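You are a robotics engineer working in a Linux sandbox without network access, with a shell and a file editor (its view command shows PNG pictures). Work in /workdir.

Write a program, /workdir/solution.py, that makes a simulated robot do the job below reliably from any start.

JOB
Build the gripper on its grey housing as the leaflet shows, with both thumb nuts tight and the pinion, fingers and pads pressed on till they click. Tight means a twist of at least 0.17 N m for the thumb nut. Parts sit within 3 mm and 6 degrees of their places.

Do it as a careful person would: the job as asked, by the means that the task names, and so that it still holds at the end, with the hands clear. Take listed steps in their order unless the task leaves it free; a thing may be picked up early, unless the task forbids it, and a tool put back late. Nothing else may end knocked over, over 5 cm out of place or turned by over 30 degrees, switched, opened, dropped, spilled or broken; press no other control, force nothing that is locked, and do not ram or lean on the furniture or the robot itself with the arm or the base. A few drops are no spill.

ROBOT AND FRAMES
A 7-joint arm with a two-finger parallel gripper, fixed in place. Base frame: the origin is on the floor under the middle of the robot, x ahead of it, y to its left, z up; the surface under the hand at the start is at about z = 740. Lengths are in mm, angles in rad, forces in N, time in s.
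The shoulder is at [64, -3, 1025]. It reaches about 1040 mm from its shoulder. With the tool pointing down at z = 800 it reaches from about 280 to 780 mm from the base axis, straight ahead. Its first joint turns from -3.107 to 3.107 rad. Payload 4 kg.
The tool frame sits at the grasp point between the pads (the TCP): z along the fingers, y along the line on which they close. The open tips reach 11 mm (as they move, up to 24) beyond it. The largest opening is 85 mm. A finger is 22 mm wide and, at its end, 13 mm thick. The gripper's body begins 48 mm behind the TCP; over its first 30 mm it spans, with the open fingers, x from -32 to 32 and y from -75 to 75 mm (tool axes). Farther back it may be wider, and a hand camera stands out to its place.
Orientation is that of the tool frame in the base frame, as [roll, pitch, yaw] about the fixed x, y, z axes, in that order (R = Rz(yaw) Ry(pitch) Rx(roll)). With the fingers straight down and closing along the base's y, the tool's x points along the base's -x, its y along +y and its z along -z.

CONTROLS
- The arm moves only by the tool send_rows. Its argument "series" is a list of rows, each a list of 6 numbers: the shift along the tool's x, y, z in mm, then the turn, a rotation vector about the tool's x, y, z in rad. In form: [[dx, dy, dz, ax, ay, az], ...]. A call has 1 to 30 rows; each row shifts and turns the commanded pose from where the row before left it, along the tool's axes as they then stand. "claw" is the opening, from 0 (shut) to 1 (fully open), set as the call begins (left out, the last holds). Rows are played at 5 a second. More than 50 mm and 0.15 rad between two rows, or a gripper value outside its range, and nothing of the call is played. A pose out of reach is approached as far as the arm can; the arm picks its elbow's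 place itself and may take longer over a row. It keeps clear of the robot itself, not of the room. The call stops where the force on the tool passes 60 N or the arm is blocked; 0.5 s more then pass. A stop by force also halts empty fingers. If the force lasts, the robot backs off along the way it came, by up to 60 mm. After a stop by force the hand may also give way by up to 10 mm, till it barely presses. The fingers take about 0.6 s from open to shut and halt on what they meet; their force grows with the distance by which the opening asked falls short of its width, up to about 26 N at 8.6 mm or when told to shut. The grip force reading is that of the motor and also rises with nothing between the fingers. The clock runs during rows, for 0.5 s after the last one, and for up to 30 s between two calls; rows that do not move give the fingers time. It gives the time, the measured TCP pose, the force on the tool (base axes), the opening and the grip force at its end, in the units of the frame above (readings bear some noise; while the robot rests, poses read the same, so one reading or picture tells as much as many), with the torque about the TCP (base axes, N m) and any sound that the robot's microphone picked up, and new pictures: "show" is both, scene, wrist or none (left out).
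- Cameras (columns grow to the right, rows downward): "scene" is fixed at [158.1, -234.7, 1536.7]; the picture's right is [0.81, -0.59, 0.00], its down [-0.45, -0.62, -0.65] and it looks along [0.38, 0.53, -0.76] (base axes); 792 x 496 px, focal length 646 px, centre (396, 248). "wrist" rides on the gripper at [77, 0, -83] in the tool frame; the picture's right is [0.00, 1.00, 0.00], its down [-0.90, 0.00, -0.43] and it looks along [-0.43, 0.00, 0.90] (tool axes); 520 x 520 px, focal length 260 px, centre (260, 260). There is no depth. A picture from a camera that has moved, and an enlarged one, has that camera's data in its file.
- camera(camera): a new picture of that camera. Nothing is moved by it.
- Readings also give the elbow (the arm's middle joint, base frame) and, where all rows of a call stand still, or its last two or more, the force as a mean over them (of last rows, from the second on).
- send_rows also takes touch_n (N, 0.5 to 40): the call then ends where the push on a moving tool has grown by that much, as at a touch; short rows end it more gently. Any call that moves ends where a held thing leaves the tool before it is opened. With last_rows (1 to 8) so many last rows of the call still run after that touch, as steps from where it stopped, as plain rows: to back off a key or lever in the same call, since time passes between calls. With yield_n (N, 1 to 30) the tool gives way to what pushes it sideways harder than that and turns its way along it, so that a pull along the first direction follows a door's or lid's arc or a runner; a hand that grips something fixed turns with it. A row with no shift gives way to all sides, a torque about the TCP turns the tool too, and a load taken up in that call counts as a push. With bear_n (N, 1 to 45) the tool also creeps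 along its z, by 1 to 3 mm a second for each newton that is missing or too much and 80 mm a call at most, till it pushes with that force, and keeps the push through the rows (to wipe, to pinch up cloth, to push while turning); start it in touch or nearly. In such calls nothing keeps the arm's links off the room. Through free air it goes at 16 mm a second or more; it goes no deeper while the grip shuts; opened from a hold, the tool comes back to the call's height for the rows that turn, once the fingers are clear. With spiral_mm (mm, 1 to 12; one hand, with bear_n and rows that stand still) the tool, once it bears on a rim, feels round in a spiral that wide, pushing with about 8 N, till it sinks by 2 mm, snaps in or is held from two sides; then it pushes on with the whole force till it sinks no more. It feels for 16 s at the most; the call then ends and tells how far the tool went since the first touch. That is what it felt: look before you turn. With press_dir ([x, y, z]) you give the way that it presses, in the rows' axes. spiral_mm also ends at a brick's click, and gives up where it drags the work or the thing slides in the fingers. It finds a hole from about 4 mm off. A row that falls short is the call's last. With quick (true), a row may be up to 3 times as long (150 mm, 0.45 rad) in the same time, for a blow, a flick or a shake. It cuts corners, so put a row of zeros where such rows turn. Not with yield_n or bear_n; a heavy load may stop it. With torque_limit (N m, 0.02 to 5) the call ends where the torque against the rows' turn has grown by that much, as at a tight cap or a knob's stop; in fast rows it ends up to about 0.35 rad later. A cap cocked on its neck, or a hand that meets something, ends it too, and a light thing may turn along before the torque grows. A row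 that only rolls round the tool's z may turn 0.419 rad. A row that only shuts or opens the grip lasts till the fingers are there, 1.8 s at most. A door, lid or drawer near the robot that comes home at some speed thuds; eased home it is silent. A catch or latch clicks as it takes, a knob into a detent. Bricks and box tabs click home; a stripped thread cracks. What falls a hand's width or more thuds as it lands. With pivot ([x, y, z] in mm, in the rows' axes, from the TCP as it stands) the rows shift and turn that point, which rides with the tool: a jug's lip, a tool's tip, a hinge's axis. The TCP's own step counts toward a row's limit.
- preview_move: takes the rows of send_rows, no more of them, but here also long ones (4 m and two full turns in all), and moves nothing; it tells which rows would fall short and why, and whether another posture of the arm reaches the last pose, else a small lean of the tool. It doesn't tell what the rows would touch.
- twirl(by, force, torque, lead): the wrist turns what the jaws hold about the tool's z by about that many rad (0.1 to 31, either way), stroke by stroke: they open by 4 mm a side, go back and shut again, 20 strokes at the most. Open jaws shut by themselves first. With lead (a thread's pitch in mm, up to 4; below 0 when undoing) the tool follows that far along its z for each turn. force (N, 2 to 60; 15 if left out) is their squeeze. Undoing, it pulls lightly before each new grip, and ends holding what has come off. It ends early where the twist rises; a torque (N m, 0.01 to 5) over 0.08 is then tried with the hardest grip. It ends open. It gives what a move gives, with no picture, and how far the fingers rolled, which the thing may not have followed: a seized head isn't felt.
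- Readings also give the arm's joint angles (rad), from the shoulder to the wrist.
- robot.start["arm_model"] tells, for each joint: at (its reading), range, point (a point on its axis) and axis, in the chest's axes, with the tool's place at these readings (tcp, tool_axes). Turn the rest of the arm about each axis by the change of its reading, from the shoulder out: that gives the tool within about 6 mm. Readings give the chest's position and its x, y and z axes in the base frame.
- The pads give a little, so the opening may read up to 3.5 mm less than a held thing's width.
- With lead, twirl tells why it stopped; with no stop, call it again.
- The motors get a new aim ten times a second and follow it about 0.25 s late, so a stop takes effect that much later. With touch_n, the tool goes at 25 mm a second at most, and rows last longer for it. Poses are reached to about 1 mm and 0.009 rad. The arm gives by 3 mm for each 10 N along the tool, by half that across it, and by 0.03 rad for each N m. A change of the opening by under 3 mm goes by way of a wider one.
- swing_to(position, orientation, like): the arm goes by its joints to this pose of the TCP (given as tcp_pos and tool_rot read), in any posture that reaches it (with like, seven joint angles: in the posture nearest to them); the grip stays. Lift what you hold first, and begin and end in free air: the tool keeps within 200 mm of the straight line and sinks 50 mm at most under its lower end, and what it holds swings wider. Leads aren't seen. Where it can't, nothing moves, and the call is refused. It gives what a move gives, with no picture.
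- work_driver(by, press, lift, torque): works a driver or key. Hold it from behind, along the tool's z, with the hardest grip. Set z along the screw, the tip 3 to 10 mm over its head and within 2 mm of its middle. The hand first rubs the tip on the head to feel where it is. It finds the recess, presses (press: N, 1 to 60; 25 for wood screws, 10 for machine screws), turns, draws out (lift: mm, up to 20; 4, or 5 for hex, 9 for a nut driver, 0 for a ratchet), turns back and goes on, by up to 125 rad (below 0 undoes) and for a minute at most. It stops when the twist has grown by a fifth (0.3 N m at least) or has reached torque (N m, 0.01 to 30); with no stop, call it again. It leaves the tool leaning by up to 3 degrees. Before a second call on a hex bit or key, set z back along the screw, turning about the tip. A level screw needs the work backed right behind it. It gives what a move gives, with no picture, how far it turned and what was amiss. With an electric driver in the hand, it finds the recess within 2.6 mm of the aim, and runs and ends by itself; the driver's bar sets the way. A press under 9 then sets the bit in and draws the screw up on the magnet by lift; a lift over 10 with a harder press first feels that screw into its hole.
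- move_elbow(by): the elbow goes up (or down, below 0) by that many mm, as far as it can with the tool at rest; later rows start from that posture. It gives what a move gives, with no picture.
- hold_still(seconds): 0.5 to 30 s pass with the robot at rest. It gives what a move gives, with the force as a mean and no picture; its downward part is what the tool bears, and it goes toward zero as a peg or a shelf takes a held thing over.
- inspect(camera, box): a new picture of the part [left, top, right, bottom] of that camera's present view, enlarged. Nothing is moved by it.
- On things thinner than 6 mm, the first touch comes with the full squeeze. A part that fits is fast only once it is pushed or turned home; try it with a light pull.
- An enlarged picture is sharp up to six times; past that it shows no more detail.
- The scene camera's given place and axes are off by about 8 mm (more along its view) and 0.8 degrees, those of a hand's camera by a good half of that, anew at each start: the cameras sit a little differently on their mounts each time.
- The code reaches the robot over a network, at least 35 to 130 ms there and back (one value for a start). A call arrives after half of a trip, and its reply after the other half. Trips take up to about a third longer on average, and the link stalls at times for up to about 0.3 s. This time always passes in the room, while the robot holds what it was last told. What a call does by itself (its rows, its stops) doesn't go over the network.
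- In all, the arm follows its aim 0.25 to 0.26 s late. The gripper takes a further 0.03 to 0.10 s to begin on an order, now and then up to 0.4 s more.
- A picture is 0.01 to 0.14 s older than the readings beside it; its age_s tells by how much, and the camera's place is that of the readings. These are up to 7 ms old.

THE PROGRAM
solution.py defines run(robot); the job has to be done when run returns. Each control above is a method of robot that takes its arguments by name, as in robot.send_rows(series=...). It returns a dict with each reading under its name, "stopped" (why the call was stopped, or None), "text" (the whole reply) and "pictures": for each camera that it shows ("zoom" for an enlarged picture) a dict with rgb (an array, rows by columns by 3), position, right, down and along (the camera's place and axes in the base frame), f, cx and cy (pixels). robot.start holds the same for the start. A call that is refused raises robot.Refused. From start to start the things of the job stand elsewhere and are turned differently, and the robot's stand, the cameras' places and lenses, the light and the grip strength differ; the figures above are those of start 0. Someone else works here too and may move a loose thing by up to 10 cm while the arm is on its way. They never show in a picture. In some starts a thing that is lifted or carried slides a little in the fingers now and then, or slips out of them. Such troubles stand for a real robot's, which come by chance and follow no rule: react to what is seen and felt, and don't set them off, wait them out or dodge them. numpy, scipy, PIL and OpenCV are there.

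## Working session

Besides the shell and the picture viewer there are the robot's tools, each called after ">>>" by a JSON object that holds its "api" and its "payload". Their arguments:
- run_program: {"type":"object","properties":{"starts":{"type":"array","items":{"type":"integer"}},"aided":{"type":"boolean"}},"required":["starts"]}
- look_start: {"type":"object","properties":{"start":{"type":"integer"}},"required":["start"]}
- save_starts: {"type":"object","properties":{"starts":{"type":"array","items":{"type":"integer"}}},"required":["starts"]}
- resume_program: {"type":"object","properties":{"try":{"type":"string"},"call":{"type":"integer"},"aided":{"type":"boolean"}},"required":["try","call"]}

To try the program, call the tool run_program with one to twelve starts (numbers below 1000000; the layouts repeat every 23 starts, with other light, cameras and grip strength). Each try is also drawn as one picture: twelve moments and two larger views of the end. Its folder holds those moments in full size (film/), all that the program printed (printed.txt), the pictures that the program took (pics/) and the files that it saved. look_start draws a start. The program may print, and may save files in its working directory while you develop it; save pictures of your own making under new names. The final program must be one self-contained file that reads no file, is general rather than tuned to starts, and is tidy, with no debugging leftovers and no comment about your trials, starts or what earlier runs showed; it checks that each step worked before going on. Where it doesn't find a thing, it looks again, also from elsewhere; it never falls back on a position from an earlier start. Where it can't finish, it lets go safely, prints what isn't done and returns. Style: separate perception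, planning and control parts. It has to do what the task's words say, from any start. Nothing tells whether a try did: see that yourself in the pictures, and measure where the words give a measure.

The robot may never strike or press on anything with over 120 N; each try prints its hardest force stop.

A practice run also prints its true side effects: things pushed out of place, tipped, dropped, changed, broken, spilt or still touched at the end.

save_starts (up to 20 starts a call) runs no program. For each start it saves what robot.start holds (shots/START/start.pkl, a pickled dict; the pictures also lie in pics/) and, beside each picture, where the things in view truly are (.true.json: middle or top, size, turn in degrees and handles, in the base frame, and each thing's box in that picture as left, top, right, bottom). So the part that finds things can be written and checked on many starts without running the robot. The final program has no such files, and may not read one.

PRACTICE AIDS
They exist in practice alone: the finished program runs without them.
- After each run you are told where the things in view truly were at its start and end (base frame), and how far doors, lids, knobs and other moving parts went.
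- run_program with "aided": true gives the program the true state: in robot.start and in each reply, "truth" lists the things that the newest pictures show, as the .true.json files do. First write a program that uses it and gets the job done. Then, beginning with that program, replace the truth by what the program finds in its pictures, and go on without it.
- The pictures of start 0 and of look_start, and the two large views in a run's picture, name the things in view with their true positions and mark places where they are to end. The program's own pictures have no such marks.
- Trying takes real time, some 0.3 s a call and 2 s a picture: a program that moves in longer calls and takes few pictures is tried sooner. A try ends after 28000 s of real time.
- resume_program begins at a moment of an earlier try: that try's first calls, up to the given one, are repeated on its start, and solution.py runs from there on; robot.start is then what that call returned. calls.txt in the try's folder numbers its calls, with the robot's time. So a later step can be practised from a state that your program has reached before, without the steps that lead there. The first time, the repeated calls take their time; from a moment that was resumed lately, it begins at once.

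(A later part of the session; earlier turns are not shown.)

```bash
cd /workdir; cat src/35_scene.py
```

```text
# ----------------------------------------------------------------------------
# Perception: what is where
# ----------------------------------------------------------------------------

FIXED = 1e-4
ON_BENCH = (5, 5, FIXED, FIXED, FIXED, 0.2)
ANYHOW = (5, 5, 5, 0.2, 0.2, 0.2)
LOOKS_LIKE = {"yellow": "brass", "brass": "yellow"}


def spot_housing(view):
    """The likeliest pose of the housing in a wide view, or None."""
    found = ColourMaps(view).spot(HOUSING, "grey", np.eye(4), np.arange(0, np.pi, 0.105),
                                  lambda p: 250 < np.hypot(*p[:2]) < 950, 6)
    for score, T in found[:3]:
        fit = fit_pose([view], HOUSING, T, (6, 6, 0, 0, 0, 0.08), ON_BENCH)
        if fit and score > 0.45 and score + fit.share > 0.9:
            return fit.T
    return None


def turned_round(shape, T, axis=Z):
    return turned(T, axis * np.pi, apply(T, shape.middle))


def ranked(tries):
    """The poses of (score, pose) pairs, the best first."""
    return [T for _, T in sorted(tries, key=lambda t: -t[0])]


def best_fit(fits):
    return max(filter(None, fits), key=lambda fit: fit.merit, default=None)


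def is_good(fit):
    """Whether a fit proves a pose: the less there was to see, the better it has to be."""
    return fit is not None and fit.shown > 0.35 \
        and fit.quality > 0.58 + 0.75 * max(0.0, 0.65 - fit.shown)


class Scene:
    """The housing, the parts and the ground. `camera(points)` gives the hand camera's view."""

    def __init__(self, camera):
        self.camera, self.parts = camera, kit()
        self.H = self.terrain = None

    @property
    def bench(self):
        return self.H[2, 3]

    def look_for_housing(self):
        view = self.camera()
        self.H = spot_housing(view)
        if self.H is not None:
            self.terrain = Terrain(self.H)
            self.terrain.add(ColourMaps(view))
        return self.H is not None

    def settle_housing(self, shots, mount):
        """Measure the housing from (view, tool pose) pairs; gives the camera's mount, or None."""
        mount, fit, shares = calibrate(shots, mount, HOUSING, self.H)
        if len(shares) < 4 or np.median(shares) < 0.45:
            return None
        views = [view for view, _ in shots]
        fits = [Fit(T, [EdgeScan(view, HOUSING, T, 1) for view in views])
                for T in (fit.T, turned_round(HOUSING, fit.T))]
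        self.H = best_fit(fits).T
        return mount

    def known(self, *but):
        return [part for part in self.parts if part.T is not None and part not in but]

    @contextlib.contextmanager
    def supposing(self, fitted=(), absent=()):
        """The scene as it would be with some parts on their seats and some taken away."""
        kept = [(part.T, part.placed) for part in self.parts]
        for part in fitted:
            part.T, part.placed = self.H @ part.seat, True
        for part in absent:
            part.T = None
        try:
            yield
        finally:
            for part, state in zip(self.parts, kept):
                part.T, part.placed = state

    def screens(self, parts):
        return [(HOUSING, self.H)] + [(part.shape, part.T) for part in parts if part.sure]

    def close_view(self, part, T, margin):
        """An enlarged view of the part's place, with the other things marked as screens."""
        spokes = part.shape.corners - part.shape.middle
        return self._view_of(part, apply(T, part.shape.corners + margin * unit(spokes)))

    def _view_of(self, part, points):
        view = self.camera(points)
        view.screens += self.screens(self.known(part))
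        return view

    # Parts that stand upright on the bench

    def look_round(self):
        """Take a wide view, notice which loose parts have moved, and find the missing ones."""
        view = self.camera()
        loose = [part for part in self.parts if not (part.placed or part.tumbled)]
        maps = ColourMaps(view, self.screens(self.known(*loose)))
        self.terrain.add(maps)
        for part in loose:
            if part.sure and self._seems_moved(part, maps):
                part.sure = self.confirm(part) is not False
        for part in sorted(loose, key=lambda part: -part.shape.radius):
            if not part.sure:
                self._seek(part, view)

    def _seems_moved(self, part, maps):
        points = apply(part.T, part.points)
        shown = maps.shows(points) & in_sight(maps.view.eye, points, self.screens(self.known(part)))
        if shown.mean() < 0.75:
            return False
        here, near = (maps.match(part.shape, part.colour, part.T, reach)[0] for reach in (2, 15))
        return here < max(0.3, near - 0.15)

    def _seek(self, part, view):
        """Spot a part by its colour and outline, and confirm it close up."""
        def wanted(place):
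            near = part.T is None or np.hypot(*(place - part.place)[:2]) < 160
            return near and self.terrain.height(place[None])[0] < 60

        maps = ColourMaps(view, self.screens(self.known(part)))
        spots = maps.spot(part.shape, part.colour, part.upright, part.headings(), wanted, 5)
        for score, T in spots[:4]:
            fit = score > 0.4 and self._tell_pose(part, shifted(T, Z * (self.bench - BENCH_Z)), 7)
            if fit and is_good(fit) and not (fit.quality < 0.78 and part.was_doubted(fit.T)):
                part.T, part.sure = fit.T, True
                return

    def _tell_pose(self, part, T, reach):
        """The fit near a guess or, if that is poor, a much better one at any heading near by."""
        view, place = self.close_view(part, T, 3 * reach), apply(T, part.shape.middle)
        fit = self._fit_on_bench(part, view, T, reach)
        if (fit and fit.quality > 0.72) or part.tumbled:
            return fit
        edges, upright = EdgeMap(view, place, 22), shifted(part.upright, Z * self.bench)
        tries = [edges.match(part.shape, flat_pose(*place[:2], 0, yaw) @ upright)[0]
                 for yaw in part.headings()]
        other = best_fit(self._fit_on_bench(part, view, T, 3) for T in ranked(tries)[:2])
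        return other if is_good(other) and (not fit or other.quality > fit.quality + 0.1) else fit

    def is_possible(self, part, T):
        """Whether the part would have room at that pose."""
        points, things = apply(T, part.points), self.screens(self.known(part))
        if part.base and part.base.placed and is_near(T, self.H @ part.seat, part.entry + 3, np.pi):
            things = self.screens(self.known(part, part.base))
        return points[:, 2].min() > self.bench - 2.5 \
            and all(shape.gap(P, points, 0) > -3.5 for shape, P in things)

    def _fit_on_bench(self, part, view, T, reach):
        """The better fit near a pose on the bench: this way round, or the other."""
        spin = min(reach / part.shape.radius, np.inf if part.tumbled else part.period / 2)
        search = (reach, reach, 0, 0, 0, spin)
        fits = [fit_pose([view], part.shape, T, search, ON_BENCH)]
        if part.turns == 1 and not part.tumbled:
            other = turned_round(part.shape, fits[0].T if fits[0] else T)
            fits.append(fit_pose([view], part.shape, other, search, ON_BENCH))
        return best_fit(fit for fit in fits if fit and self.is_possible(part, fit.T))

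    def confirm(self, part):
        """Measure a loose part again from close by; None if too little of it shows to tell."""
        fit = self._tell_pose(part, part.T, 4)
        if fit and fit.shown < 0.25:
            return None
        part.sure = bool(fit and fit.quality > 0.58)
        if part.sure:
            part.T = fit.T
        else:
            part.doubts.append(part.T)
        return part.sure

    # Parts that have fallen, and may lie anyhow on anything

    def suspects(self, part):
        """Places, on the bench or on other things, where a wide view shows the part's colour."""
        view, size = self.camera(), np.median(part.shape.high - part.shape.low)
        colours = part.colour, LOOKS_LIKE.get(part.colour)
        alike = self.screens(other for other in self.known(part) if other.colour in colours)
        maps = ColourMaps(view, alike[part.colour != "black":])
        seeds = maps.seeds("bright" if part.colour == "white" else part.colour, size, size / 2,
                           lambda place: self.terrain.height(place[None])[0] < 60, 3)
        rays = [unit(seed - view.eye) for seed in seeds]
        ranges = [range_to(view.eye, ray[None], self.screens(self.known(part)))[0] for ray in rays]
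        return [view.eye + ray * (far - size / 2) if far < np.inf else seed
                for seed, ray, far in zip(seeds, rays, ranges)]

    def hideouts(self, part):
        """Places along the top of the assembly, to search where the part's colour doesn't show."""
        count = int(STUD_X / part.leeway) + 1
        places = [apply(self.H, (x, 0, DECK_Z))
                  for x in (np.arange(count) - (count - 1) / 2) * 2 * part.leeway]
        return sorted(places, key=lambda place: np.linalg.norm(place - part.place))

    def view_round(self, part, place):
        """An enlarged view of all of the part, wherever near the place it may lie."""
        spokes = (part.shape.radius + 0.7 * part.leeway) * np.vstack([np.eye(3), -np.eye(3)])
        return self._view_of(part, place + spokes)

    def identify(self, part, place, views):
        """Find the part's pose near a place from views of it from all sides; whether it's there."""
        guesses = [T for T in (part.T, self.H @ part.seat) if T is not None
                   and np.linalg.norm(apply(T, part.shape.middle) - place) < 2 * part.leeway]
        fit = best_fit(self._fit_anyhow(part, views, T, np.eye(3), 4, 12) for T in guesses)
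        for view in views[:2]:
            if not (fit and fit.quality > 0.72):
                fit = best_fit([fit, *self._sweep(part, place, view, views)])
        if fit:
            flips = [turned_round(part.shape, fit.T, axis) for axis in fit.T[:3, :3].T]
            fit = best_fit([fit] + [self._fit_anyhow(part, views, T, T[:3, :3], 3, 14)
                                    for T in flips])
        if not is_good(fit):
            return False
        part.T, part.sure = fit.T, True
        if part.reversible and tilt_of(part.T) > np.pi / 2:
            part.T = turned_round(part.shape, part.T, part.T[:3, 0])
        part.tumbled = tilt_of(part.T) > 0.05 or part.T[2, 3] > self.bench + 1.2
        return True

    def _sweep(self, part, place, view, views):
        """Fits from the poses, of all there are, that best match the edges in one view."""
        edges, ray = EdgeMap(view, place, part.leeway), unit(place - view.eye)
        rolls, tries, chosen = np.arange(0, 2 * np.pi, 0.75 * part.step), [], []
        for aspect in part.aspects():
            R = turning(aspect, -ray)
            matches = edges.match(part.shape, pose(place - R @ part.shape.middle, R), rolls, False)
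            tries += sorted(matches, key=lambda t: -t[0])[:3]
        for T in ranked(tries)[:300]:
            if len(chosen) < 16 and not any(is_near(T, other, 8, 2 * part.step) for other in chosen):
                chosen.append(T)
        return [self._fit_anyhow(part, views, T, turning(Z, unit(T[:3, 3] - view.eye)), 1.5, 32)
                for T in chosen]

    def _fit_anyhow(self, part, views, T, axes, reach, depth):
        """The fit near a pose that is known least well along the last of the axes."""
        fits, spin = [], 0.8 * part.step
        for search in ((reach, reach, depth, 0, 0, 0), (0, 0, 0, spin, spin, spin),
                       (1.5, 1.5, 3, 0, 0, 0)):
            fit = fit_pose(views, part.shape, T, search, ANYHOW, axes)
            if fit is None or fit.quality < 0.25:
                break
            T = fit.T
            fits.append(fit)
        return best_fit(fit for fit in fits if self.is_possible(part, fit.T))

    # Parts in the hand and on the assembly

    def in_hand(self, part, G, tool):
        """The part's pose in the tool frame, where it may have slid from G; None if not seen."""
        T, axes, radius = tool @ G, tool[:3, :3], part.shape.radius
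        view, tips = self.close_view(part, T, 16), apply(tool, 16 * Z)
        steady = fit_pose([view], part.shape, T, (0, 0, 1.2, 0, 0, 0),
                          (0.3, 0.3, 1, 0.004, 0.004, 0.004), axes)
        spun = fit_pose([view], part.shape, T, (1, 1, 2, 0, 0, min(part.period / 2, 6 / radius)),
                        (1, 0.5, 2, 0.004, 0.004, 0.1), axes, pivot=tips)
        slid = [fit_pose([view], part.shape, shifted(T, depth * axes[:, 2]),
                         (6, 0, 6, 0, 9 / radius, 0), (2, 0.3, 4, 0.004, 0.1, 0.004), axes,
                         pivot=tips) for depth in (2, 13)]
        fits = [(fit.share - 0.12 * (fit is not steady), fit) for fit in (steady, spun, *slid)
                if fit and fit.shown > 0.2]
        _, fit = max(fits, key=lambda t: t[0], default=(0, None))
        return inverse(tool) @ fit.T if fit and fit.share > 0.5 else None

    def on_seat(self, part, views):
        """Measure a part on the assembly from several close views."""
        spin = min(part.period / 2, 2 / part.shape.radius) if part.turns < 3 else part.period / 2
        guesses = [part.T] + [turned_round(part.shape, part.T)] * (part.turns == 1)
        fit = best_fit(fit_pose(views, part.shape, T, (5, 2, 2, 0, 0, spin),
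                                (3, 3, 2, 0.006, 0.006, 0.1), self.H[:3, :3]) for T in guesses)
        part.sure = fit is not None and fit.share > 0.45
        if part.sure:
            part.T = fit.T
        return part.sure

    def error(self, part):
        """The motion, in the housing's frame, that leads from a part's seat to where it is."""
        motions = [inverse(self.H) @ T @ inverse(part.seat) for T in part.alike(part.T)]
        return max(motions, key=np.trace)

    def run_off(self, part):
        """The motion by which the gears have taken a part too far from its place, or None."""
        error = self.error(part)
        if part.name == "pinion":
            motion, excess = flat_pose(0, 0, 0, yaw_of(error)), abs(yaw_of(error)) / 0.05
        else:
            slide = (apply(error, part.seat[:3, 3]) - part.seat[:3, 3]) * X
            motion, excess = pose(slide), np.linalg.norm(slide) / 1.9
        return self.H @ motion @ inverse(self.H) if part.base and excess > 1 else None

    def is_on_mate(self, part):
        """Whether a part stands over its seat, no higher than where it meets its mate."""
        shift = apply(self.error(part), part.seat[:3, 3]) - part.seat[:3, 3]
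        return tilt_of(part.T) < 0.1 and np.hypot(*shift[:2]) < 3 and -3 < shift[2] < part.entry + 1

    def is_seated(self, part):
        error, middle = self.error(part), apply(part.seat, part.shape.middle)
        shift = apply(error, middle) - middle
        angle = tilt_of(error) if part.turns > 2 else np.linalg.norm(turn_vector(error))
        return np.hypot(*shift[:2]) < 2.4 and shift[2] < 2.8 and angle < 0.08
```

```bash
cd /workdir; cat src/38_plan.py
```

```text
# ----------------------------------------------------------------------------
# Planning
# ----------------------------------------------------------------------------

class Trouble(Exception):
    """A step went wrong in a way that a fresh look and another try may mend."""


# A part and its pose in the tool frame.
Load = namedtuple("Load", "part G")
# A way to hold a part: the tool's pose, and the part's once the fingers have closed on it.
Hold = namedtuple("Hold", "cost tool width closed")
# How to take a part: its pose in the tool frame before and after the fingers close, its width
# there, the opening to come with, how far the hand starts back from it, and the level shift that
# frees the part before it is lifted.
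Grasp = namedtuple("Grasp", "before G width opening approach escape cost")
# A grasp, and the pose to which it brings the part.
Move = namedtuple("Move", "grasp end")
# A view to wish for: the hand's yaw and its lean (about the outward and the sideways axis), both
# as seen from the base, and the distance and direction (tool axes) from the camera to the thing.
Outlook = namedtuple("Outlook", "yaw distance ray lean", defaults=[(-0.2, 0, 1), (0, 0)])

RELEASE_SLACK = 8.0
TWIRL_START = 1.3
LOOSE_BERTH = 3.0
AWKWARD = 6.5
TILTS = np.radians([0, 7, -7, 14, -14, 24, -24, 34, -34, 45, -45, 56, -56])
# How the closing fingers may slide (mm) or turn (rad) a part that can't be held where it lies.
NUDGES = [(k * slide, k * skew) for slide, skew in ((6, 0), (12, 0), (0, 0.25), (0, 0.5))
          for k in (1, -1)]


class Kinematics:
    """The arm's posture with the elbow straight up, from the link lengths of its model."""

    def __init__(self, start):
        model = start["arm_model"]
        points = np.array(model["point"]) + start["chest position"]
        tcp = np.array(model["tcp"]) + start["chest position"]
        self.shoulder = np.r_[points[0, :2], points[1, 2]]
        self.upper, self.fore, self.hand = (np.linalg.norm(a - b) for a, b in (
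            (points[3], points[1]), (points[5], points[3]), (tcp, points[5])))
        self.limits = np.array(model["range"])[:, 1]

    def outward(self, point):
        return unit((point - self.shoulder) * LEVEL)

    def wrist(self, T):
        return T[:3, 3] - self.hand * T[:3, 2]

    def posture(self, T):
        w = self.wrist(T) - self.shoulder
        bend = np.clip((w @ w - self.upper ** 2 - self.fore ** 2) / (2 * self.upper * self.fore),
                       -1, 1)
        q1, q4 = np.arctan2(w[1], w[0]), np.arccos(bend)
        q2 = np.arctan2(np.hypot(w[0], w[1]), w[2]) \
            - np.arctan2(self.fore * np.sin(q4), self.upper + self.fore * bend)
        m = (turn(Z * q1) @ turn(Y * (q2 + q4))).T @ T[:3, :3] * (-1, -1, 1)
        return np.array([q1, q2, 0, q4, -np.arctan2(m[1, 2], m[0, 2]),
                         np.arccos(np.clip(m[2, 2], -1, 1)), -np.arctan2(m[2, 1], -m[2, 0])])

    def reaches(self, T):
        """Whether the posture keeps well off the joints' limits and the wrist's singularity."""
        q = self.posture(T)
        return 0.35 < q[3] < self.limits[3] - 0.08 and abs(q[4]) < 1.6 \
            and 0.2 < q[5] < self.limits[5] - 0.08 and abs(q[6]) < self.limits[6] - 0.2

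    def elbow(self, q):
        return self.shoulder + self.upper * (turn(Z * q[0]) @ turn(Y * q[1]))[:, 2]

    def tool(self, q):
        fore = turn(Z * q[0]) @ turn(Y * (q[1] + q[3]))
        R = fore @ turn(-Z * q[4]) @ turn(Y * q[5]) @ turn(Z * (np.pi - q[6]))
        return pose(self.elbow(q) + self.fore * fore[:, 2] + self.hand * R[:, 2], R)

    def forearm(self, T):
        """Points round the wrist and the forearm."""
        axis = np.linspace(self.wrist(T), self.elbow(self.posture(T)), 5)
        ball = 62 * unit(np.array(list(itertools.product((-1, 0, 1), repeat=3)), float))
        return (axis[:, None] + ball).reshape(-1, 3)

    def drawn_in(self, T):
        """The pose, moved towards or away from the base as far as the arm's length demands."""
        w = self.wrist(T) - self.shoulder
        limits = [self.upper ** 2 + self.fore ** 2 + 2 * self.upper * self.fore * np.cos(q4)
                  - w[2] ** 2 for q4 in (self.limits[3] - 0.07, 0.34)]
        radius = np.hypot(w[0], w[1])
        change = np.clip(radius, *np.sqrt(np.maximum(limits, 0))) - radius
        return shifted(T, change * unit(w * LEVEL))

    def between(self, a, b):
        """Tool poses on the way of the joints from pose a to pose b."""
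        qa, qb = self.posture(a), self.posture(b)
        count = int(max(np.linalg.norm((b - a)[:3, 3]) / 20, np.abs(qb - qa).max() / 0.1)) + 2
        return [self.tool(q) for q in np.linspace(qa, qb, count)]


class Planner:
    """Chooses views, grasps, places and routes that keep clear of all that is known."""

    def __init__(self, kinematics, scene):
        self.kinematics, self.scene = kinematics, scene

    # Clearance

    def lowest(self, tool, opening, load=None):
        """How far the hand, with its load, is above the bench."""
        z = apply(tool, hand_model(round(opening))[0].corners)[:, 2].min()
        if load:
            z = min(z, apply(tool @ load.G, load.part.shape.corners)[:, 2].min())
        return z - self.scene.bench

    def gap(self, points, but, limit):
        """The least distance from the points to the ground's hills and the known things."""
        scene = self.scene
        hills = scene.terrain.height(points)
        least = np.min((points[:, 2] - scene.bench - hills)[hills > 0] / 2, initial=limit)
        least = HOUSING.gap(scene.H, points, least)
        for part in scene.known(but):
            berth = 0 if part.placed else LOOSE_BERTH
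            least = part.shape.gap(part.T, points, least + berth) - berth
        return least

    def room(self, tool, opening, load=None, but=None, limit=25.0):
        """The least gap between the arm's end, with its load, and everything but the bench."""
        hand, points = hand_model(round(opening))
        points = [apply(tool, points), self.kinematics.forearm(tool)]
        if load:
            points.append(apply(tool @ load.G, load.part.points))
            but = load.part
        least = self.gap(np.vstack(points), but, limit)
        others = [apply(part.T, part.points) for part in self.scene.known(but)]
        return hand.gap(tool, np.vstack(others), least) if others else least

    def sight(self, part, T, eye):
        """The share of a part at T that no other thing hides from an eye."""
        screens = self.scene.screens(self.scene.known(part))
        return in_sight(eye, apply(T, part.points[::len(part.points) // 40 + 1]), screens).mean()

    def is_clear(self, tool, opening, load=None):
        """Whether a pose is one to travel through: high enough for things that were moved."""
        return self.lowest(tool, opening, load) > (55 if load else 105) \
            and self.room(tool, opening, load) > 18

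    # Routes and views

    def above(self, T, opening, load=None, least=0.0):
        """The poses that climb from T to a clear one, no lower than `least`."""
        climb = [T]
        while climb[-1][2, 3] < least or not self.is_clear(climb[-1], opening, load):
            if len(climb) > 40:
                raise Trouble("there is no clear way")
            climb.append(self.kinematics.drawn_in(shifted(climb[-1], 12 * Z)))
        return climb

    def crossing(self, a, b, opening, load):
        """Poses from one clear pose to another, which rise over whatever lies between."""
        way = self.kinematics.between(a, b)
        places = np.linspace(a[:3, 3], b[:3, 3], len(way))
        way = [self.kinematics.drawn_in(pose(p, T[:3, :3])) for p, T in zip(places, way)]
        heights = np.array([self.above(T, opening, load)[-1][2, 3] for T in way])
        steps = np.abs(np.subtract.outer(*[np.arange(len(way))] * 2))
        heights = (heights - 20 * np.maximum(steps - 1, 0)).max(1)
        return [self.above(T, opening, load, z - 1)[-1] for T, z in zip(way, heights)] + [b]

    def may_swing(self, a, b, opening):
        return all(self.lowest(T, opening) > 95 and self.room(T, opening) > 15
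                   for T in self.kinematics.between(a, b))

    def upright(self, point, yaw):
        """The tool pointing down at a point; at a yaw of pi the camera is on the far side."""
        outward = self.kinematics.outward(point)
        return turn(Z * (np.arctan2(outward[1], outward[0]) + yaw)) @ DOWN

    def raised(self, T):
        """The pose lifted out of the reach of anything on the bench."""
        return self.kinematics.drawn_in(shifted(T, Z * max(0.0, BENCH_Z + 345 - T[2, 3])))

    def overhead(self, point):
        return self.raised(pose(point * LEVEL, self.upright(point, np.pi)))

    def outlook(self, point, wish, mount, opening):
        """A clear tool pose from which the camera sees a point much as wished, or None."""
        outward, heading = self.kinematics.outward(point), self.upright(point, wish.yaw)
        leans, factors = (0, 0.12, -0.12, 0.25, -0.25, 0.4, 0.55, 0.7), (1, 1.15, 1.3, 1.5, 1.8)
        for lean, factor in sorted(itertools.product(leans, factors), key=lambda t: abs(t[0]) + t[1]):
            R = turn(wish.lean[0] * outward + (wish.lean[1] - lean) * np.cross(Z, outward)) @ heading
            sight = factor * wish.distance * unit(np.array(wish.ray, float))
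            T = pose(point - R @ (mount[:3, 3] + sight), R)
            if self.kinematics.reaches(T) and self.is_clear(T, opening):
                return T
        return None

    def best_outlook(self, part, mount, opening):
        """The tool pose from which a loose part shows best, or None."""
        wishes = [Outlook(np.pi + yaw, 220 + part.shape.radius, (-0.3, 0, 1))
                  for yaw in (0, 1.1, -1.1, 2.2, -2.2)]
        best = 0.0, None
        for wish in wishes:
            T = self.outlook(part.place, wish, mount, opening)
            share = 0.0 if T is None else self.sight(part, part.T, apply(T, EYE))
            if share > 0.9:
                return T
            best = max(best, (share, T), key=lambda t: t[0])
        return best[1]

    # Grasps

    def seat(self, part):
        """Where the part has to go, given where the part under it really is."""
        shift = np.zeros(3)
        if part.base and part.base.placed:
            shift = (apply(self.scene.error(part.base), part.mate) - part.mate) * part.follows
        return self.scene.H @ shifted(part.seat, shift)

    def holds(self, part, T, tilts, nudges=((0, 0),)):
        """The reachable ways to hold a part that is at T, cheapest first."""
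        found = []
        for grip, (slide, skew) in itertools.product(part.grips, nudges):
            centre, axis = apply(T, grip.centre), T[:3, :3] @ grip.axis
            closed = shifted(turned(T, Z * skew, centre), slide * unit(axis * LEVEL))
            if abs(axis[2]) > 0.3 or not self.may_nudge(part, T, closed, grip.width, slide, skew):
                continue
            for sign, tilt in itertools.product((1, -1), tilts):
                y = sign * closed[:3, :3] @ grip.axis
                z = turn(y * tilt) @ (-closed[:3, 2] if tilt_of(T) < 0.3 else unit(y * y[2] - Z))
                tool = pose(apply(closed, grip.centre) - z * (tip_reach(grip.width) - grip.depth),
                            np.array([np.cross(y, z), y, z]).T)
                lift = max(0.0, 1.6 - self.lowest(tool, grip.width))
                tool = shifted(tool, Z * lift)
                if lift < 9 and self.kinematics.reaches(tool):
                    cost = grip.cost + 2 * abs(tilt) + 5 * abs(y[2]) + 0.2 * lift \
                        + 0.1 * abs(slide) + 3 * abs(skew) + self.strain(tool)
                    found.append(Hold(cost, tool, grip.width, closed))
        return sorted(found, key=lambda hold: hold.cost)

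    def may_nudge(self, part, T, closed, width, slide, skew):
        """Whether the closing fingers catch the part low enough, and move it only into the free."""
        if not (slide or skew):
            return True
        before, after = apply(T, part.points), apply(closed, part.points)
        return not (skew and part.turns > 2 and tilt_of(T) < 0.3) and width + 2 * abs(slide) < 70 \
            and tip_reach(width) - tip_reach(width + 2 * abs(slide)) < 3 \
            and np.linalg.norm(after - before, axis=1).max() < 13 \
            and self.gap(after, part, 1) >= self.gap(before, part, 1) - 0.5

    def strain(self, tool, best=0.0):
        """A cost for a wrist that is rolled far from the best angle."""
        roll = abs(self.kinematics.posture(tool)[6] - best)
        return 0.06 * roll ** 2 + 2 * max(0.0, roll - 2.4)

    def grasp(self, part, T, hold):
        """The Grasp for a hold, if the hand can come to it and lift the part; else None."""
        cost, tool, width, closed = hold
        before, G = inverse(tool) @ T, inverse(tool) @ closed
        if self.room(tool, width + 5, but=part, limit=2) < 2 or self.own_gap(part, G, width) < -1.5:
            return None
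        top = apply(T, part.shape.corners)[:, 2].max() - self.scene.bench
        approach = np.clip((top + 8 - self.lowest(tool, width)) / -tool[2, 2], 22, 60)
        way = [tool @ pose(-Z * back) for back in np.linspace(0, approach, 4)]
        if not self.kinematics.reaches(way[-1]):
            return None
        span = width + 2 * abs((before - G)[1, 3]) + 22 * abs(np.sin(yaw_of(closed @ inverse(T))))
        margin, opening = max((self.margin(part, before, way, span + slack), span + slack)
                              for slack in (14, 9, 6))
        escape = self.escape(part, hold) if margin >= 2 else None
        if escape is None:
            return None
        hidden = self.sight(part, T, apply(way[-1], EYE)) < 0.35
        failures = sum(is_near(before, other, 6, 0.2) for other in part.mishaps)
        return Grasp(before, G, width, opening, approach, escape,
                     cost + (8 - margin) / 2 + 1.5 * hidden + 2.5 * failures)

    def margin(self, part, before, way, opening):
        """By how much, up to 8 mm, the open hand may stray on its way to a part."""
        if opening > FULL_OPENING or self.lowest(way[0], opening) < 0.8:
            return 0.0
        return min(1.5 * self.own_gap(part, before, opening) + 0.5,
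                   *(self.room(T, opening, but=part, limit=8) for T in way))

    def escape(self, part, hold):
        """The shortest level shift after which a held part can be lifted freely, or None."""
        if self.scene.is_on_mate(part):
            return np.zeros(3)
        points = apply(hold.closed, part.points)
        least = min(self.gap(points, part, 1), 1) - 0.7
        shifts = [length * turn(Z * angle) @ X for length in (6, 14, 25, 40, 60)
                  for angle in np.arange(0, 2 * np.pi, np.pi / 6)]
        for shift in [np.zeros(3)] + shifts:
            slide = [shift * share + 2 * Z for share in (0.15, 0.5, 1)]
            rise = [shift + height * Z for height in (14, 25, 50)]
            if all(self.gap(points + d, part, 3) >= 3 for d in rise) \
                    and all(self.gap(points + d, part, 1) >= least for d in slide) \
                    and self.kinematics.reaches(shifted(hold.tool, rise[1])) \
                    and all(self.room(shifted(hold.tool, d), hold.width, but=part, limit=2) >= 2
                            for d in slide[1:] + rise):
                return shift
        return None

    @staticmethod
    def own_gap(part, G, opening):
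        hand, points = hand_model(round(opening))
        return min(part.shape.gap(G, points, 5), hand.gap(inverse(G), part.points, 5))

    def can_leave(self, part, tool, width, margin):
        """Whether the hand can come down to a pose, open there and draw back."""
        poses = [tool, tool @ pose(-25 * Z), shifted(tool, 35 * Z)]
        opening = width + RELEASE_SLACK
        return all(map(self.kinematics.reaches, poses)) and self.lowest(tool, opening) > 1.0 \
            and all(self.room(T, opening, but=part, limit=margin) >= margin for T in poses)

    def fitting(self, part, T):
        """The best Move by which an upright part goes straight to its seat, or None."""
        if tilt_of(T) > 0.3:
            return None
        least, best, seats = AWKWARD, None, part.alike(self.seat(part))
        if T is part.T and self.scene.is_on_mate(part):
            least, seats = np.inf, [max(seats, key=lambda seat: np.trace(inverse(seat) @ T))]
        roll, weight = (TWIRL_START, 10) if part.fastening == "screw" else (0.0, 1)
        for hold in self.holds(part, T, [0.0]):
            grasp = hold.cost < least and self.grasp(part, T, hold)
            if not grasp:
                continue
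            ends = [(weight * self.strain(seat @ inverse(grasp.G), roll), seat) for seat in seats]
            for strain, seat in sorted(ends, key=lambda t: t[0])[:4]:
                if grasp.cost + strain < least \
                        and self.can_leave(part, seat @ inverse(grasp.G), hold.width, 1.5):
                    least, best = grasp.cost + strain, Move(grasp, seat)
        return best

    def twirling(self, nut):
        """The tool pose round a nut that is started on its stud."""
        stud, grip = self.seat(nut)[:3, 3], nut.grips[0]
        height = nut.T[2, 3] + grip.centre[2] - grip.depth + tip_reach(grip.width)
        return pose(stud * LEVEL + height * Z, self.upright(stud, np.pi + TWIRL_START))

    # Moving a part to where, and turning it to how, it can be taken

    def free_spots(self, part, avoid=()):
        """A few roomy places on the bench, in easy reach and well away from the parts `avoid`."""
        scene, shoulder = self.scene, self.kinematics.shoulder * LEVEL + Z * self.scene.bench
        ahead = self.kinematics.outward(scene.H[:3, 3])
        patch = ring(0, 0, 0, 30, 10)[:, :3]
        spots = []
        for radius, angle in itertools.product(range(340, 660, 25), np.arange(-0.9, 0.91, 0.05)):
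            spot = shoulder + radius * turn(Z * angle) @ ahead
            if scene.terrain.is_bare(spot + patch).mean() > 0.85 \
                    and not scene.terrain.height(spot + 3 * patch).any() \
                    and all(np.linalg.norm(spot - other.place) > 190 for other in avoid):
                room = self.gap(spot + 10 * Z[None], part, 70 + part.shape.radius)
                away = np.linalg.norm(spot - part.place)
                spots.append((room - 0.12 * away - 0.15 * abs(radius - 490), spot))
        chosen = []
        for _, spot in sorted(spots, key=lambda t: -t[0]):
            if len(chosen) < 5 and all(np.linalg.norm(spot - other) > 70 for other in chosen):
                chosen.append(spot)
        return chosen

    def stands_free(self, part, T):
        points = apply(T, part.points)
        return self.gap(points, part, 15) >= 15 and self.scene.terrain.is_bare(points).mean() > 0.8

    def shifts(self, part, T, holds, spots, lookahead):
        """Moves over the bench that bring a part nearer to being fitted, the most useful first.

        A part that lies wrong is turned a quarter towards upright. With lookahead, it may also
        go to any place from which the next move can be made.
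        """
        def turns_left(P):
            return round(tilt_of(P) / (np.pi / 2))

        def helps(end):
            if not turns_left(end):
                return self.fitting(part, end)
            return any(self.shifts(part, end, self.holds(part, end, TILTS), spots[:2], False))

        grasps = functools.cache(lambda i: self.grasp(part, T, holds[i]))
        for rest in sorted(part.rests, key=turns_left):
            gain = turns_left(T) - turns_left(rest)
            if gain < 0 or not (gain or lookahead):
                continue
            ends = [flat_pose(*spot, yaw) @ rest
                    for spot in spots for yaw in np.arange(0, 2 * np.pi, np.pi / 8)]
            is_free = functools.cache(lambda k: self.stands_free(part, ends[k]))
            is_useful = functools.cache(lambda k: bool(gain or helps(ends[k])))
            for i, (_, tool, width, closed) in enumerate(holds if ends else []):
                grip = inverse(closed) @ tool
                if (rest @ grip)[2, 2] > -0.5 or self.lowest(ends[0] @ grip, width) < 1.0 \
                        or not grasps(i):
                    continue
                for k in sorted(range(len(ends)), key=lambda k: k // 16 + self.strain(ends[k] @ grip)):
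                    if self.kinematics.reaches(ends[k] @ grip) and is_free(k) \
                            and self.can_leave(part, ends[k] @ grip, width, 8) and is_useful(k):
                        yield gain, Move(grasps(i), ends[k])
                        break

    def shifting(self, part, avoid=()):
        """The best Move over the bench for a part, nudging it if need be; or None."""
        spots, options = self.free_spots(part, avoid), []
        for nudges in ([(0, 0)], NUDGES):
            holds = self.holds(part, part.T, TILTS, nudges)
            options += itertools.islice(self.shifts(part, part.T, holds, spots, True), 8)
            if any(move.grasp.cost < AWKWARD - 2 for _, move in options):
                break
        return min(options, key=lambda t: t[1].grasp.cost - 4 * t[0], default=(0, None))[1]

    def blocker(self, part, move, waiting):
        """The loose neighbour to take away first, if that makes the part much easier to take."""
        near = [other for other in self.scene.known(part, *waiting)
                if not other.placed and np.linalg.norm(other.place - part.place) < 260]
        if not near or move and move.grasp.cost < AWKWARD:
            return None
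        with self.scene.supposing(absent=near):
            better = self.fitting(part, part.T) or self.shifting(part)
        if not better or move and better.grasp.cost > move.grasp.cost - 1.5:
            return None
        tool = part.T @ inverse(better.grasp.before)
        hand, _ = hand_model(round(better.grasp.opening))
        return min(near, key=lambda other: hand.gap(tool, apply(other.T, other.points), 300))

    def hemmed_in(self):
        """The parts so near the housing that they couldn't be fitted from there in their turn."""
        scene, found = self.scene, []
        for i, part in enumerate(scene.parts):
            if part.sure and HOUSING.gap(scene.H, apply(part.T, part.points), 40) < 40:
                with scene.supposing(fitted=scene.parts[:i]):
                    found += [] if self.fitting(part, part.T) else [part]
        return found

    def resting_place(self, load, width):
        """Somewhere to put down a part as it is held, or None."""
        part = load.part
        for spot, rest, yaw in itertools.product(self.free_spots(part), part.rests,
                                                 np.arange(0, 2 * np.pi, np.pi / 6)):
            T = flat_pose(*spot, yaw) @ rest
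            if self.can_leave(part, T @ inverse(load.G), width, 8) and self.stands_free(part, T):
                return T
        return None
```

```bash
cd /workdir; cat src/40_arm.py src/50_job.py
```

```text
# ----------------------------------------------------------------------------
# Control: the arm
# ----------------------------------------------------------------------------

STILL = [0.0] * 6
GIVE = np.array([0.2, 0.2, 0.55])


class Dropped(Trouble):
    """The held part has left the fingers."""


class Refusal(Trouble):
    """The robot would not make a move, and nothing has moved."""


class Arm:
    """Moves and readings. `T` is the measured tool pose and `aim` the commanded one."""

    def __init__(self, robot):
        self.robot, self.kinematics = robot, Kinematics(robot.start)
        self.sounds = []
        self._read(robot.start)
        self.aim = self.T
        picture = robot.start["pictures"]["wrist"]
        self.mount = inverse(self.T) @ stated_camera(picture)
        self.lens = View(picture, self.T @ self.mount)

    def _read(self, reply):
        self.T = pose(reply["tcp_pos"], Rotation.from_euler("xyz", reply["tool_rot"]).as_matrix())
        self.opening, self.joints = reply["opening"], np.array(reply["joint angles"])
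        self.force = np.array(reply.get("mean force", reply["force"]))
        self.text = reply["text"]
        self.sounds += re.findall(r"\w+", " ".join(re.findall(r"heard: (.*)", self.text)))

    def _call(self, control, end, **arguments):
        """Make a call that leaves the commanded pose at `end` if it is known; why it stopped."""
        try:
            reply = getattr(self.robot, control)(**arguments)
        except self.robot.Refused as refusal:
            raise Refusal(f"{control} was refused: {refusal}") from None
        self._read(reply)
        stopped = reply["stopped"]
        if end is None or stopped:
            end = self.T @ pose(-GIVE * (self.T[:3, :3].T @ self.force))
        self.aim = end
        if stopped and "left the tool" in stopped:
            raise Dropped("the part slipped out of the fingers")
        return stopped

    def send(self, rows, end=None, **options):
        return self._call("send_rows", end, series=np.round(rows, 5).tolist(), **options)

    def follow(self, poses, speed=200.0, rate=0.7, rest=0, **options):
        """Go straight through the poses, in mm/s and rad/s at most, then rest some rows."""
        way = [self.aim]
        for goal in poses:
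            start = way[-1]
            shift, spin = (goal - start)[:3, 3], turn_vector(inverse(start) @ goal)
            count = int(5 * max(np.linalg.norm(shift) / speed, np.linalg.norm(spin) / rate)) + 1
            way += [shifted(start, shift * share) @ pose(R=turn(spin * share))
                    for share in np.arange(1, count + 1) / count]
        way += [way[-1]] * rest
        for first in range(0, len(way) - 1, 30):
            leg = way[first:first + 31]
            steps = [inverse(a) @ b for a, b in zip(leg, leg[1:])]
            stopped = self.send([np.r_[T[:3, 3], turn_vector(T)] for T in steps],
                                None if "bear_n" in options else leg[-1], **options)
            if stopped:
                return stopped
        return None

    def glide(self, poses, speed=200.0, **options):
        """Follow poses through what should be free air."""
        stopped = self.follow(poses, speed, **options)
        miss = distance(self.T, self.aim)
        if stopped or miss > 5:
            self.aim = self.T
        if stopped or miss > 15:
            raise Trouble(f"a move did not get through ({stopped or 'it fell short'})")

    def swing(self, T):
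        """Go to a pose by the joints, which lands more exactly than rows do."""
        like = self.kinematics.posture(T)
        angles = Rotation.from_matrix(T[:3, :3]).as_euler("xyz")
        try:
            stopped = self._call("swing_to", T, position=T[:3, 3].tolist(),
                                 orientation=angles.tolist(), like=like.tolist())
        except Refusal:
            if not is_near(self.T, T, 20, 0.3):
                raise
            stopped = self.follow([T], 30, rest=1)
        if stopped:
            raise Trouble(f"a move did not get through ({stopped})")

    def grip(self, opening):
        self.send([STILL], self.aim, claw=float(np.clip(opening / FULL_OPENING, 0, 1)))

    def twirl(self, by, torque):
        """Screw down what is between the fingers; how far they rolled, and why they stopped."""
        stopped = self._call("twirl", None, by=float(by), torque=torque, lead=THREAD_PITCH)
        rolled = re.search(r"fingers rolled: (\S+)", self.text)
        return abs(float(rolled[1])) if rolled else by, stopped

    def picture(self, points=None):
        """A picture of the hand camera: all of its view, or enlarged round the points."""
        camera = self.T @ self.mount
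        if points is None:
            picture = self.robot.camera(camera="wrist")["pictures"]["wrist"]
        else:
            pixels = self.lens.project(points, camera)
            low, high, size = pixels.min(0), pixels.max(0), self.lens.size.min()
            side = int(np.clip((high - low).max(), size / 6, size))
            corner = np.clip(np.rint((low + high - side) / 2), 0, self.lens.size - side)
            window = [int(v) for v in (*corner, *(corner + side))]
            picture = self.robot.inspect(camera="wrist", box=window)["pictures"]["zoom"]
        return View(picture, camera, [(hand_model(round(self.opening))[0], self.T)])


# ----------------------------------------------------------------------------
# Control: the job
# ----------------------------------------------------------------------------

CALIBRATION_VIEWS = [
    Outlook(3.14, 250, (0, -0.55, 1)), Outlook(1.9, 220, lean=(0.4, 0)),
    Outlook(1.5, 250, (0, 0.55, 1)), Outlook(0.6, 220, Z, (0, -0.4)),
    Outlook(3.14, 250, (0, 0.55, 1)), Outlook(4.4, 220, lean=(-0.4, 0)),
    Outlook(4.8, 250, (0, -0.55, 1))]
OPPOSITE_VIEWS = [Outlook(np.pi + k * 1.57, 190, (-0.42, 0, 1)) for k in (1, -1)]
SURVEY_PLACES = [(0, 0), (270, 0), (-270, 0), (-200, 130), (200, 130), (200, -130), (-200, -130),
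                 (-450, 0), (450, 0)]
TRIES_PER_PART = 16
TIGHTENING_TORQUE = 0.26


class GiveUp(Exception):
    """The job can't be finished."""


class Assembler:
    """Fits the parts one by one, looking afresh after every step and every mishap."""

    def __init__(self, robot):
        self.robot, self.arm = robot, Arm(robot)
        self.scene = Scene(self.arm.picture)
        self.planner = Planner(self.arm.kinematics, self.scene)
        self.load = self.just_seen = None

    def build(self):
        self.find_housing()
        self.survey()
        for part in self.planner.hemmed_in():
            self.attempt(self.shift, part)
        for part in self.scene.parts:
            for _ in range(TRIES_PER_PART):
                if not part.placed:
                    self.attempt(self.fetch, part)
                if part.placed:
                    self.attempt(self.finish, part)
                if part.done:
                    break
            else:
                raise GiveUp(f"the {part.name} could not be fitted")

    def attempt(self, step, *arguments):
        """Do a step; after a mishap, get the hand empty and clear for the next one."""
        for _ in range(4):
            try:
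                return step(*arguments)
            except Trouble as trouble:
                print(f"Trouble: {trouble}.")
                if isinstance(trouble, Dropped):
                    self.lose_load()
                step, arguments = self.clear_hand, ()
        raise GiveUp("the hand could not be got clear")

    def fetch(self, part):
        """Put a part on its mate, or else bring it to where or how it can be taken for that."""
        if part.base and part.base is not self.just_seen:
            self.true_up(part.base)
        self.locate(part)
        move = self.planner.fitting(part, part.T)
        if not move:
            self.shift(part, located=True)
        elif self.scene.is_on_mate(part) and is_near(part.T, move.end, part.entry + 3, 0.1):
            self.take(part, move.grasp)
            self.put_on(part, move.end, lined_up=True)
        else:
            self.pick(part, move.grasp)
            self.put_on(part, move.end)

    def shift(self, part, waiting=(), located=False):
        """Move a loose part to a free place, or else a neighbour that is in the way of that."""
        if not located:
            self.locate(part)
        move = self.planner.shifting(part, waiting)
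        blocker = self.planner.blocker(part, move, waiting)
        if blocker:
            self.shift(blocker, (*waiting, part))
        elif move:
            self.pick(part, move.grasp)
            self.set_down(move.end)
        else:
            part.sure = False
            part.doubts.append(part.T)
            raise Trouble(f"there is no way to take the {part.name}")

    def finish(self, part):
        if part.fastening == "screw":
            self.tighten(part)
        part.placed = part.done = self.true_up(part) and self.scene.is_seated(part)
        if not part.done:
            raise Trouble(f"the {part.name} does not sit right")

    # Moving about

    def travel(self, goal):
        """Go up, across and down to a pose near the bench or the assembly."""
        arm, planner, opening = self.arm, self.planner, self.arm.opening
        climb = planner.above(arm.aim, opening, self.load)
        descent = planner.above(goal, opening, self.load)[::-1]
        way = climb[3::3] + climb[-1:]
        if self.load or not planner.may_swing(climb[-1], descent[0], opening):
            way += planner.crossing(climb[-1], descent[0], opening, self.load)
        if len(way) > 1 or len(climb) > 1:
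            arm.glide(way, 160 if self.load else 240)
        arm.swing(descent[0])
        if len(descent) > 1:
            arm.glide(descent[3::3] + [goal], touch_n=8)

    def look_from(self, point, wish):
        goal = self.planner.outlook(point, wish, self.arm.mount, self.arm.opening)
        if goal is not None:
            self.travel(goal)
        return goal is not None

    def clear_hand(self):
        """Put down whatever is held, and rise clear."""
        if self.load:
            self.arm.glide([shifted(self.arm.aim, 20 * Z)])
            place = self.planner.resting_place(self.load, self.arm.opening)
            if place is None:
                raise Trouble("there is nowhere to put the part down")
            self.set_down(place)
        self.arm.glide(self.planner.above(self.arm.aim, self.arm.opening)[::-3][::-1])

    def withdraw(self):
        """End with the hand empty and well above the bench."""
        arm = self.arm
        with contextlib.suppress(GiveUp):
            if self.scene.H is not None:
                self.attempt(self.clear_hand)
        with contextlib.suppress(Trouble):
            if self.load:
                arm.follow([shifted(arm.aim, Z * (self.scene.bench - arm.aim[2, 3]))], touch_n=3)
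                self.release()
        with contextlib.suppress(Trouble):
            arm.glide([self.planner.raised(arm.aim)], 100)

    # Looking

    def find_housing(self):
        """Find the housing, and calibrate the hand camera on it."""
        arm, scene = self.arm, self.scene
        picture = self.robot.start["pictures"]["scene"]
        guess = spot_housing(View(picture, stated_camera(picture)))
        places = [550 * turn(Z * angle) @ X for angle in (0, 0.6, -0.6, 1.2, -1.2)]
        arm.grip(20)
        for place in places if guess is None else [guess[:3, 3]] + places:
            arm.swing(self.planner.overhead(place))
            if not scene.look_for_housing():
                continue
            shots = []
            for wish in CALIBRATION_VIEWS:
                if self.look_from(apply(scene.H, CHANNEL_Z * Z), wish):
                    shots.append((arm.picture(apply(scene.H, 1.1 * HOUSING.corners)), arm.T))
            mount = scene.settle_housing(shots, arm.mount)
            if mount is not None:
                arm.mount = mount
                return
            arm.glide([self.planner.overhead(arm.T[:3, 3])])
        raise GiveUp("the housing was not found")

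    def survey(self):
        """Look over the bench till every part is found."""
        for i, place in enumerate(SURVEY_PLACES):
            if i >= 3 and all(part.sure for part in self.scene.parts):
                return
            self.attempt(self.look_over, apply(self.scene.H, (*place, 0)), Outlook(np.pi, 400))

    def look_over(self, point, wish, sought=None):
        if self.look_from(point, wish):
            self.scene.look_round(sought)

    def look_closely(self, part):
        """Look at a loose part from its best side; whether it is there."""
        goal = self.planner.best_outlook(part, self.arm.mount, self.arm.opening)
        if goal is not None:
            self.travel(goal)
            self.scene.look_round()
        return part.sure and (goal is None or self.scene.confirm(part) is not False)

    def locate(self, part):
        """Look for a loose part where it was last, then round there, then all over the bench."""
        if part.sure and self.look_closely(part):
            return
        looks = [(apply(self.scene.H, (*place, 0)), Outlook(np.pi + yaw, 400))
                 for yaw in (0, 1.2, -1.2) for place in SURVEY_PLACES]
        if part.T is not None:
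            last = part.place * LEVEL + Z * self.scene.bench
            looks = [(last, Outlook(np.pi + yaw, distance, (-0.1, 0, 1))) for yaw, distance
                     in ((0, 340), (1.5, 340), (-1.5, 340), (2.5, 300), (0, 260))] + looks
        for point, wish in looks:
            self.look_over(point, wish, part)
            if part.sure and self.look_closely(part):
                return
        raise GiveUp(f"the {part.name} was not found")

    def examine(self, part):
        """Measure a part on the assembly from two sides; whether it was seen there."""
        top = apply(part.T, part.shape.middle * LEVEL + (part.shape.high[2] - 8) * Z)
        wishes = OPPOSITE_VIEWS[::1 if self.arm.joints[6] > 0 else -1]
        views = [self.scene.close_view(part, part.T, 6)
                 for wish in wishes if self.look_from(top, wish)]
        self.just_seen = part
        return self.scene.on_seat(part, views)

    def check_load(self):
        """See how the held part sits in the fingers now."""
        part, G = self.load
        if self.arm.opening < 2:
            raise Dropped(f"the {part.name} is no longer in the fingers")
        seen = self.scene.in_hand(part, G, self.arm.T)
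        if seen is not None:
            self.load = Load(part, seen)

    def lose_load(self):
        """Take a dropped part to be on its mate if it was over that, else somewhere below."""
        if self.load:
            (part, G), self.load = self.load, None
            part.T, part.sure = self.arm.T @ G, False
            seat = max(part.alike(self.planner.seat(part)),
                       key=lambda T: np.trace(inverse(T) @ part.T))
            part.T = seat if np.hypot(*(part.T - seat)[:2, 3]) < 8 \
                else shifted(part.T, Z * (self.scene.bench - part.T[2, 3]))

    # Taking and putting down

    def take(self, part, grasp):
        arm, planned = self.arm, part.T
        back = pose(-grasp.approach * Z)
        arm.grip(grasp.opening)
        self.travel(part.T @ inverse(grasp.before) @ back)
        if self.scene.confirm(part) is False or not is_near(part.T, planned, 5, 0.35):
            part.mishaps.append(grasp.before)
            raise Trouble(f"the {part.name} is not where it was seen")
        tool = part.T @ inverse(grasp.before)
        arm.swing(tool @ back)
        fault = None
        if arm.follow([tool], 25, rest=1, touch_n=5) and (inverse(tool) @ arm.T)[2, 3] < -2.5:
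            fault = "met something on the way to"
        else:
            G = shifted(grasp.G, (inverse(arm.T) @ part.T - grasp.before)[:3, 3] * (X + Z))
            arm.grip(0)
            if not grasp.width - 4 < arm.opening < max(grasp.width + 2, grasp.opening - 12):
                fault = "did not close as planned on"
                arm.grip(grasp.opening)
        if fault:
            part.mishaps.append(grasp.before)
            arm.glide([tool @ back])
            raise Trouble(f"the fingers {fault} the {part.name}")
        self.load, part.doubts, part.mishaps = Load(part, G), [], []

    def pick(self, part, grasp):
        self.take(part, grasp)
        freed = shifted(self.arm.aim, grasp.escape + 2 * Z)
        if grasp.escape.any():
            self.arm.glide([shifted(self.arm.aim, 2 * Z), freed], 40)
        self.arm.glide([shifted(freed, 23 * Z)], 80)

    def set_down(self, T):
        part = self.load.part
        self.travel(shifted(T, 15 * Z) @ inverse(self.load.G))
        self.check_load()
        self.arm.follow([shifted(T, -4 * Z) @ inverse(self.load.G)], 12, touch_n=3)
        self.release()
        part.T = T

    def release(self):
        """Ease the push, open the fingers and draw back."""
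        arm, (part, G) = self.arm, self.load
        for _ in range(3):
            if arm.force[2] > 3.5:
                arm.follow([shifted(arm.aim, Z * GIVE[2] * (arm.force[2] - 2))], 20, rest=1)
        part.T, self.load = arm.T @ G, None
        arm.grip(arm.opening + RELEASE_SLACK)
        arm.glide([arm.aim @ pose(-25 * Z)], 80)

    # Fitting

    def height_over(self, seat):
        return (self.arm.T @ self.load.G - seat)[2, 3]

    def put_on(self, part, seat, lined_up=False):
        """Bring the held part home, trying again a little to each side if it doesn't go."""
        self.just_seen = None
        for offset in ((0, 0), (0, 0), (0, 1), (0, -1), (1.2, 0), (-1.2, 0)):
            if not lined_up:
                self.line_up(part, seat @ pose((*offset, 0)))
            if self.insert(part, seat):
                part.placed = True
                self.release()
                return
            rise, lined_up = part.entry + 6 - self.height_over(seat), False
            self.arm.glide([shifted(self.arm.T, max(rise, 3) * Z)], 30)
        raise Trouble(f"the {part.name} did not go on")

    def line_up(self, part, seat):
        self.travel(shifted(seat, (part.entry + 10) * Z) @ inverse(self.load.G))
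        self.check_load()
        tool = seat @ inverse(self.load.G)
        if not self.planner.can_leave(part, tool, self.arm.opening, 0.5):
            raise Trouble(f"the {part.name} has slid too far in the fingers")
        self.arm.swing(shifted(tool, (part.entry + 3) * Z))

    def insert(self, part, seat):
        """Lower the held part on to its mate; whether it went home, or a nut took the thread."""
        arm = self.arm
        bottom = shifted(arm.aim, -Z * (self.height_over(seat) + 3))
        arm.sounds.clear()
        arm.follow([bottom], 12, touch_n=3)
        if part.fastening == "screw":
            return self.start_thread(seat)
        if self.height_over(seat) > 2 and "snap" not in arm.sounds:
            arm.follow([bottom], 10, touch_n=4)
        if self.height_over(seat) > 3 and part.shape.radius < 50:
            arm.send([STILL] * 5, bear_n=10, spiral_mm=3)
        if part.fastening is None:
            return self.height_over(seat) < 2
        for force in (8, 14, 22):
            if "snap" not in arm.sounds and self.height_over(seat) < 4:
                arm.send([STILL] * 8, bear_n=force)
        return "snap" in arm.sounds

    def start_thread(self, seat):
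        """Turn the held nut under a light push; whether it then holds against a light pull."""
        arm = self.arm
        arm.follow([turned(arm.aim, -Z * 3.0, seat[:3, 3])], bear_n=4)
        arm.follow([shifted(arm.T, 4.5 * Z)], 10, rest=3)
        holds = arm.force[2] < -2
        if holds:
            arm.follow([shifted(arm.aim, -4 * Z)], 10, rest=1)
        return holds

    def tighten(self, nut):
        """Run a started nut down its thread till the twist has twice risen well past the mark."""
        arm, seat, tool = self.arm, self.planner.seat(nut), self.planner.twirling(nut)
        arm.grip(nut.grips[0].width + 12)
        self.travel(shifted(tool, 15 * Z))
        arm.swing(shifted(tool, 15 * Z))
        arm.glide([tool], touch_n=6)
        left, rises = 2 * np.pi * max(0.0, (nut.T - seat)[2, 3]) / THREAD_PITCH, 0
        for _ in range(10):
            by = 1.5 if rises else np.clip(left + 6, 6, 31)
            rolled, stopped = arm.twirl(by, TIGHTENING_TORQUE)
            left, rises = left - rolled, rises + ("twist" in (stopped or ""))
            if rises == 2:
                break
        nut.T = seat
        arm.glide([shifted(arm.aim, 25 * Z)])
        if rises < 2:
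            nut.placed = self.examine(nut)
            raise Trouble(f"the {nut.name} did not get tight")

    def true_up(self, part):
        """Measure a placed part, and bring it back if the gears have run off; whether it's seen."""
        for _ in range(3):
            if not self.examine(part):
                return False
            motion = self.scene.run_off(part)
            plan = motion is not None and self.planner.fitting(part, part.T)
            if not plan:
                break
            self.take(part, plan.grasp)
            self.arm.follow([inverse(motion) @ self.arm.aim], 5, rate=0.1, rest=2, touch_n=12)
            self.release()
        return True


def run(robot):
    assembler = Assembler(robot)
    try:
        assembler.build()
    except (GiveUp, Trouble) as reason:
        print(f"Stopped: {reason}.")
    finally:
        assembler.withdraw()
        missing = [part.name for part in assembler.scene.parts if not part.done]
        print("Not done: " + ", ".join(missing) if missing else "The gripper is built.")
```

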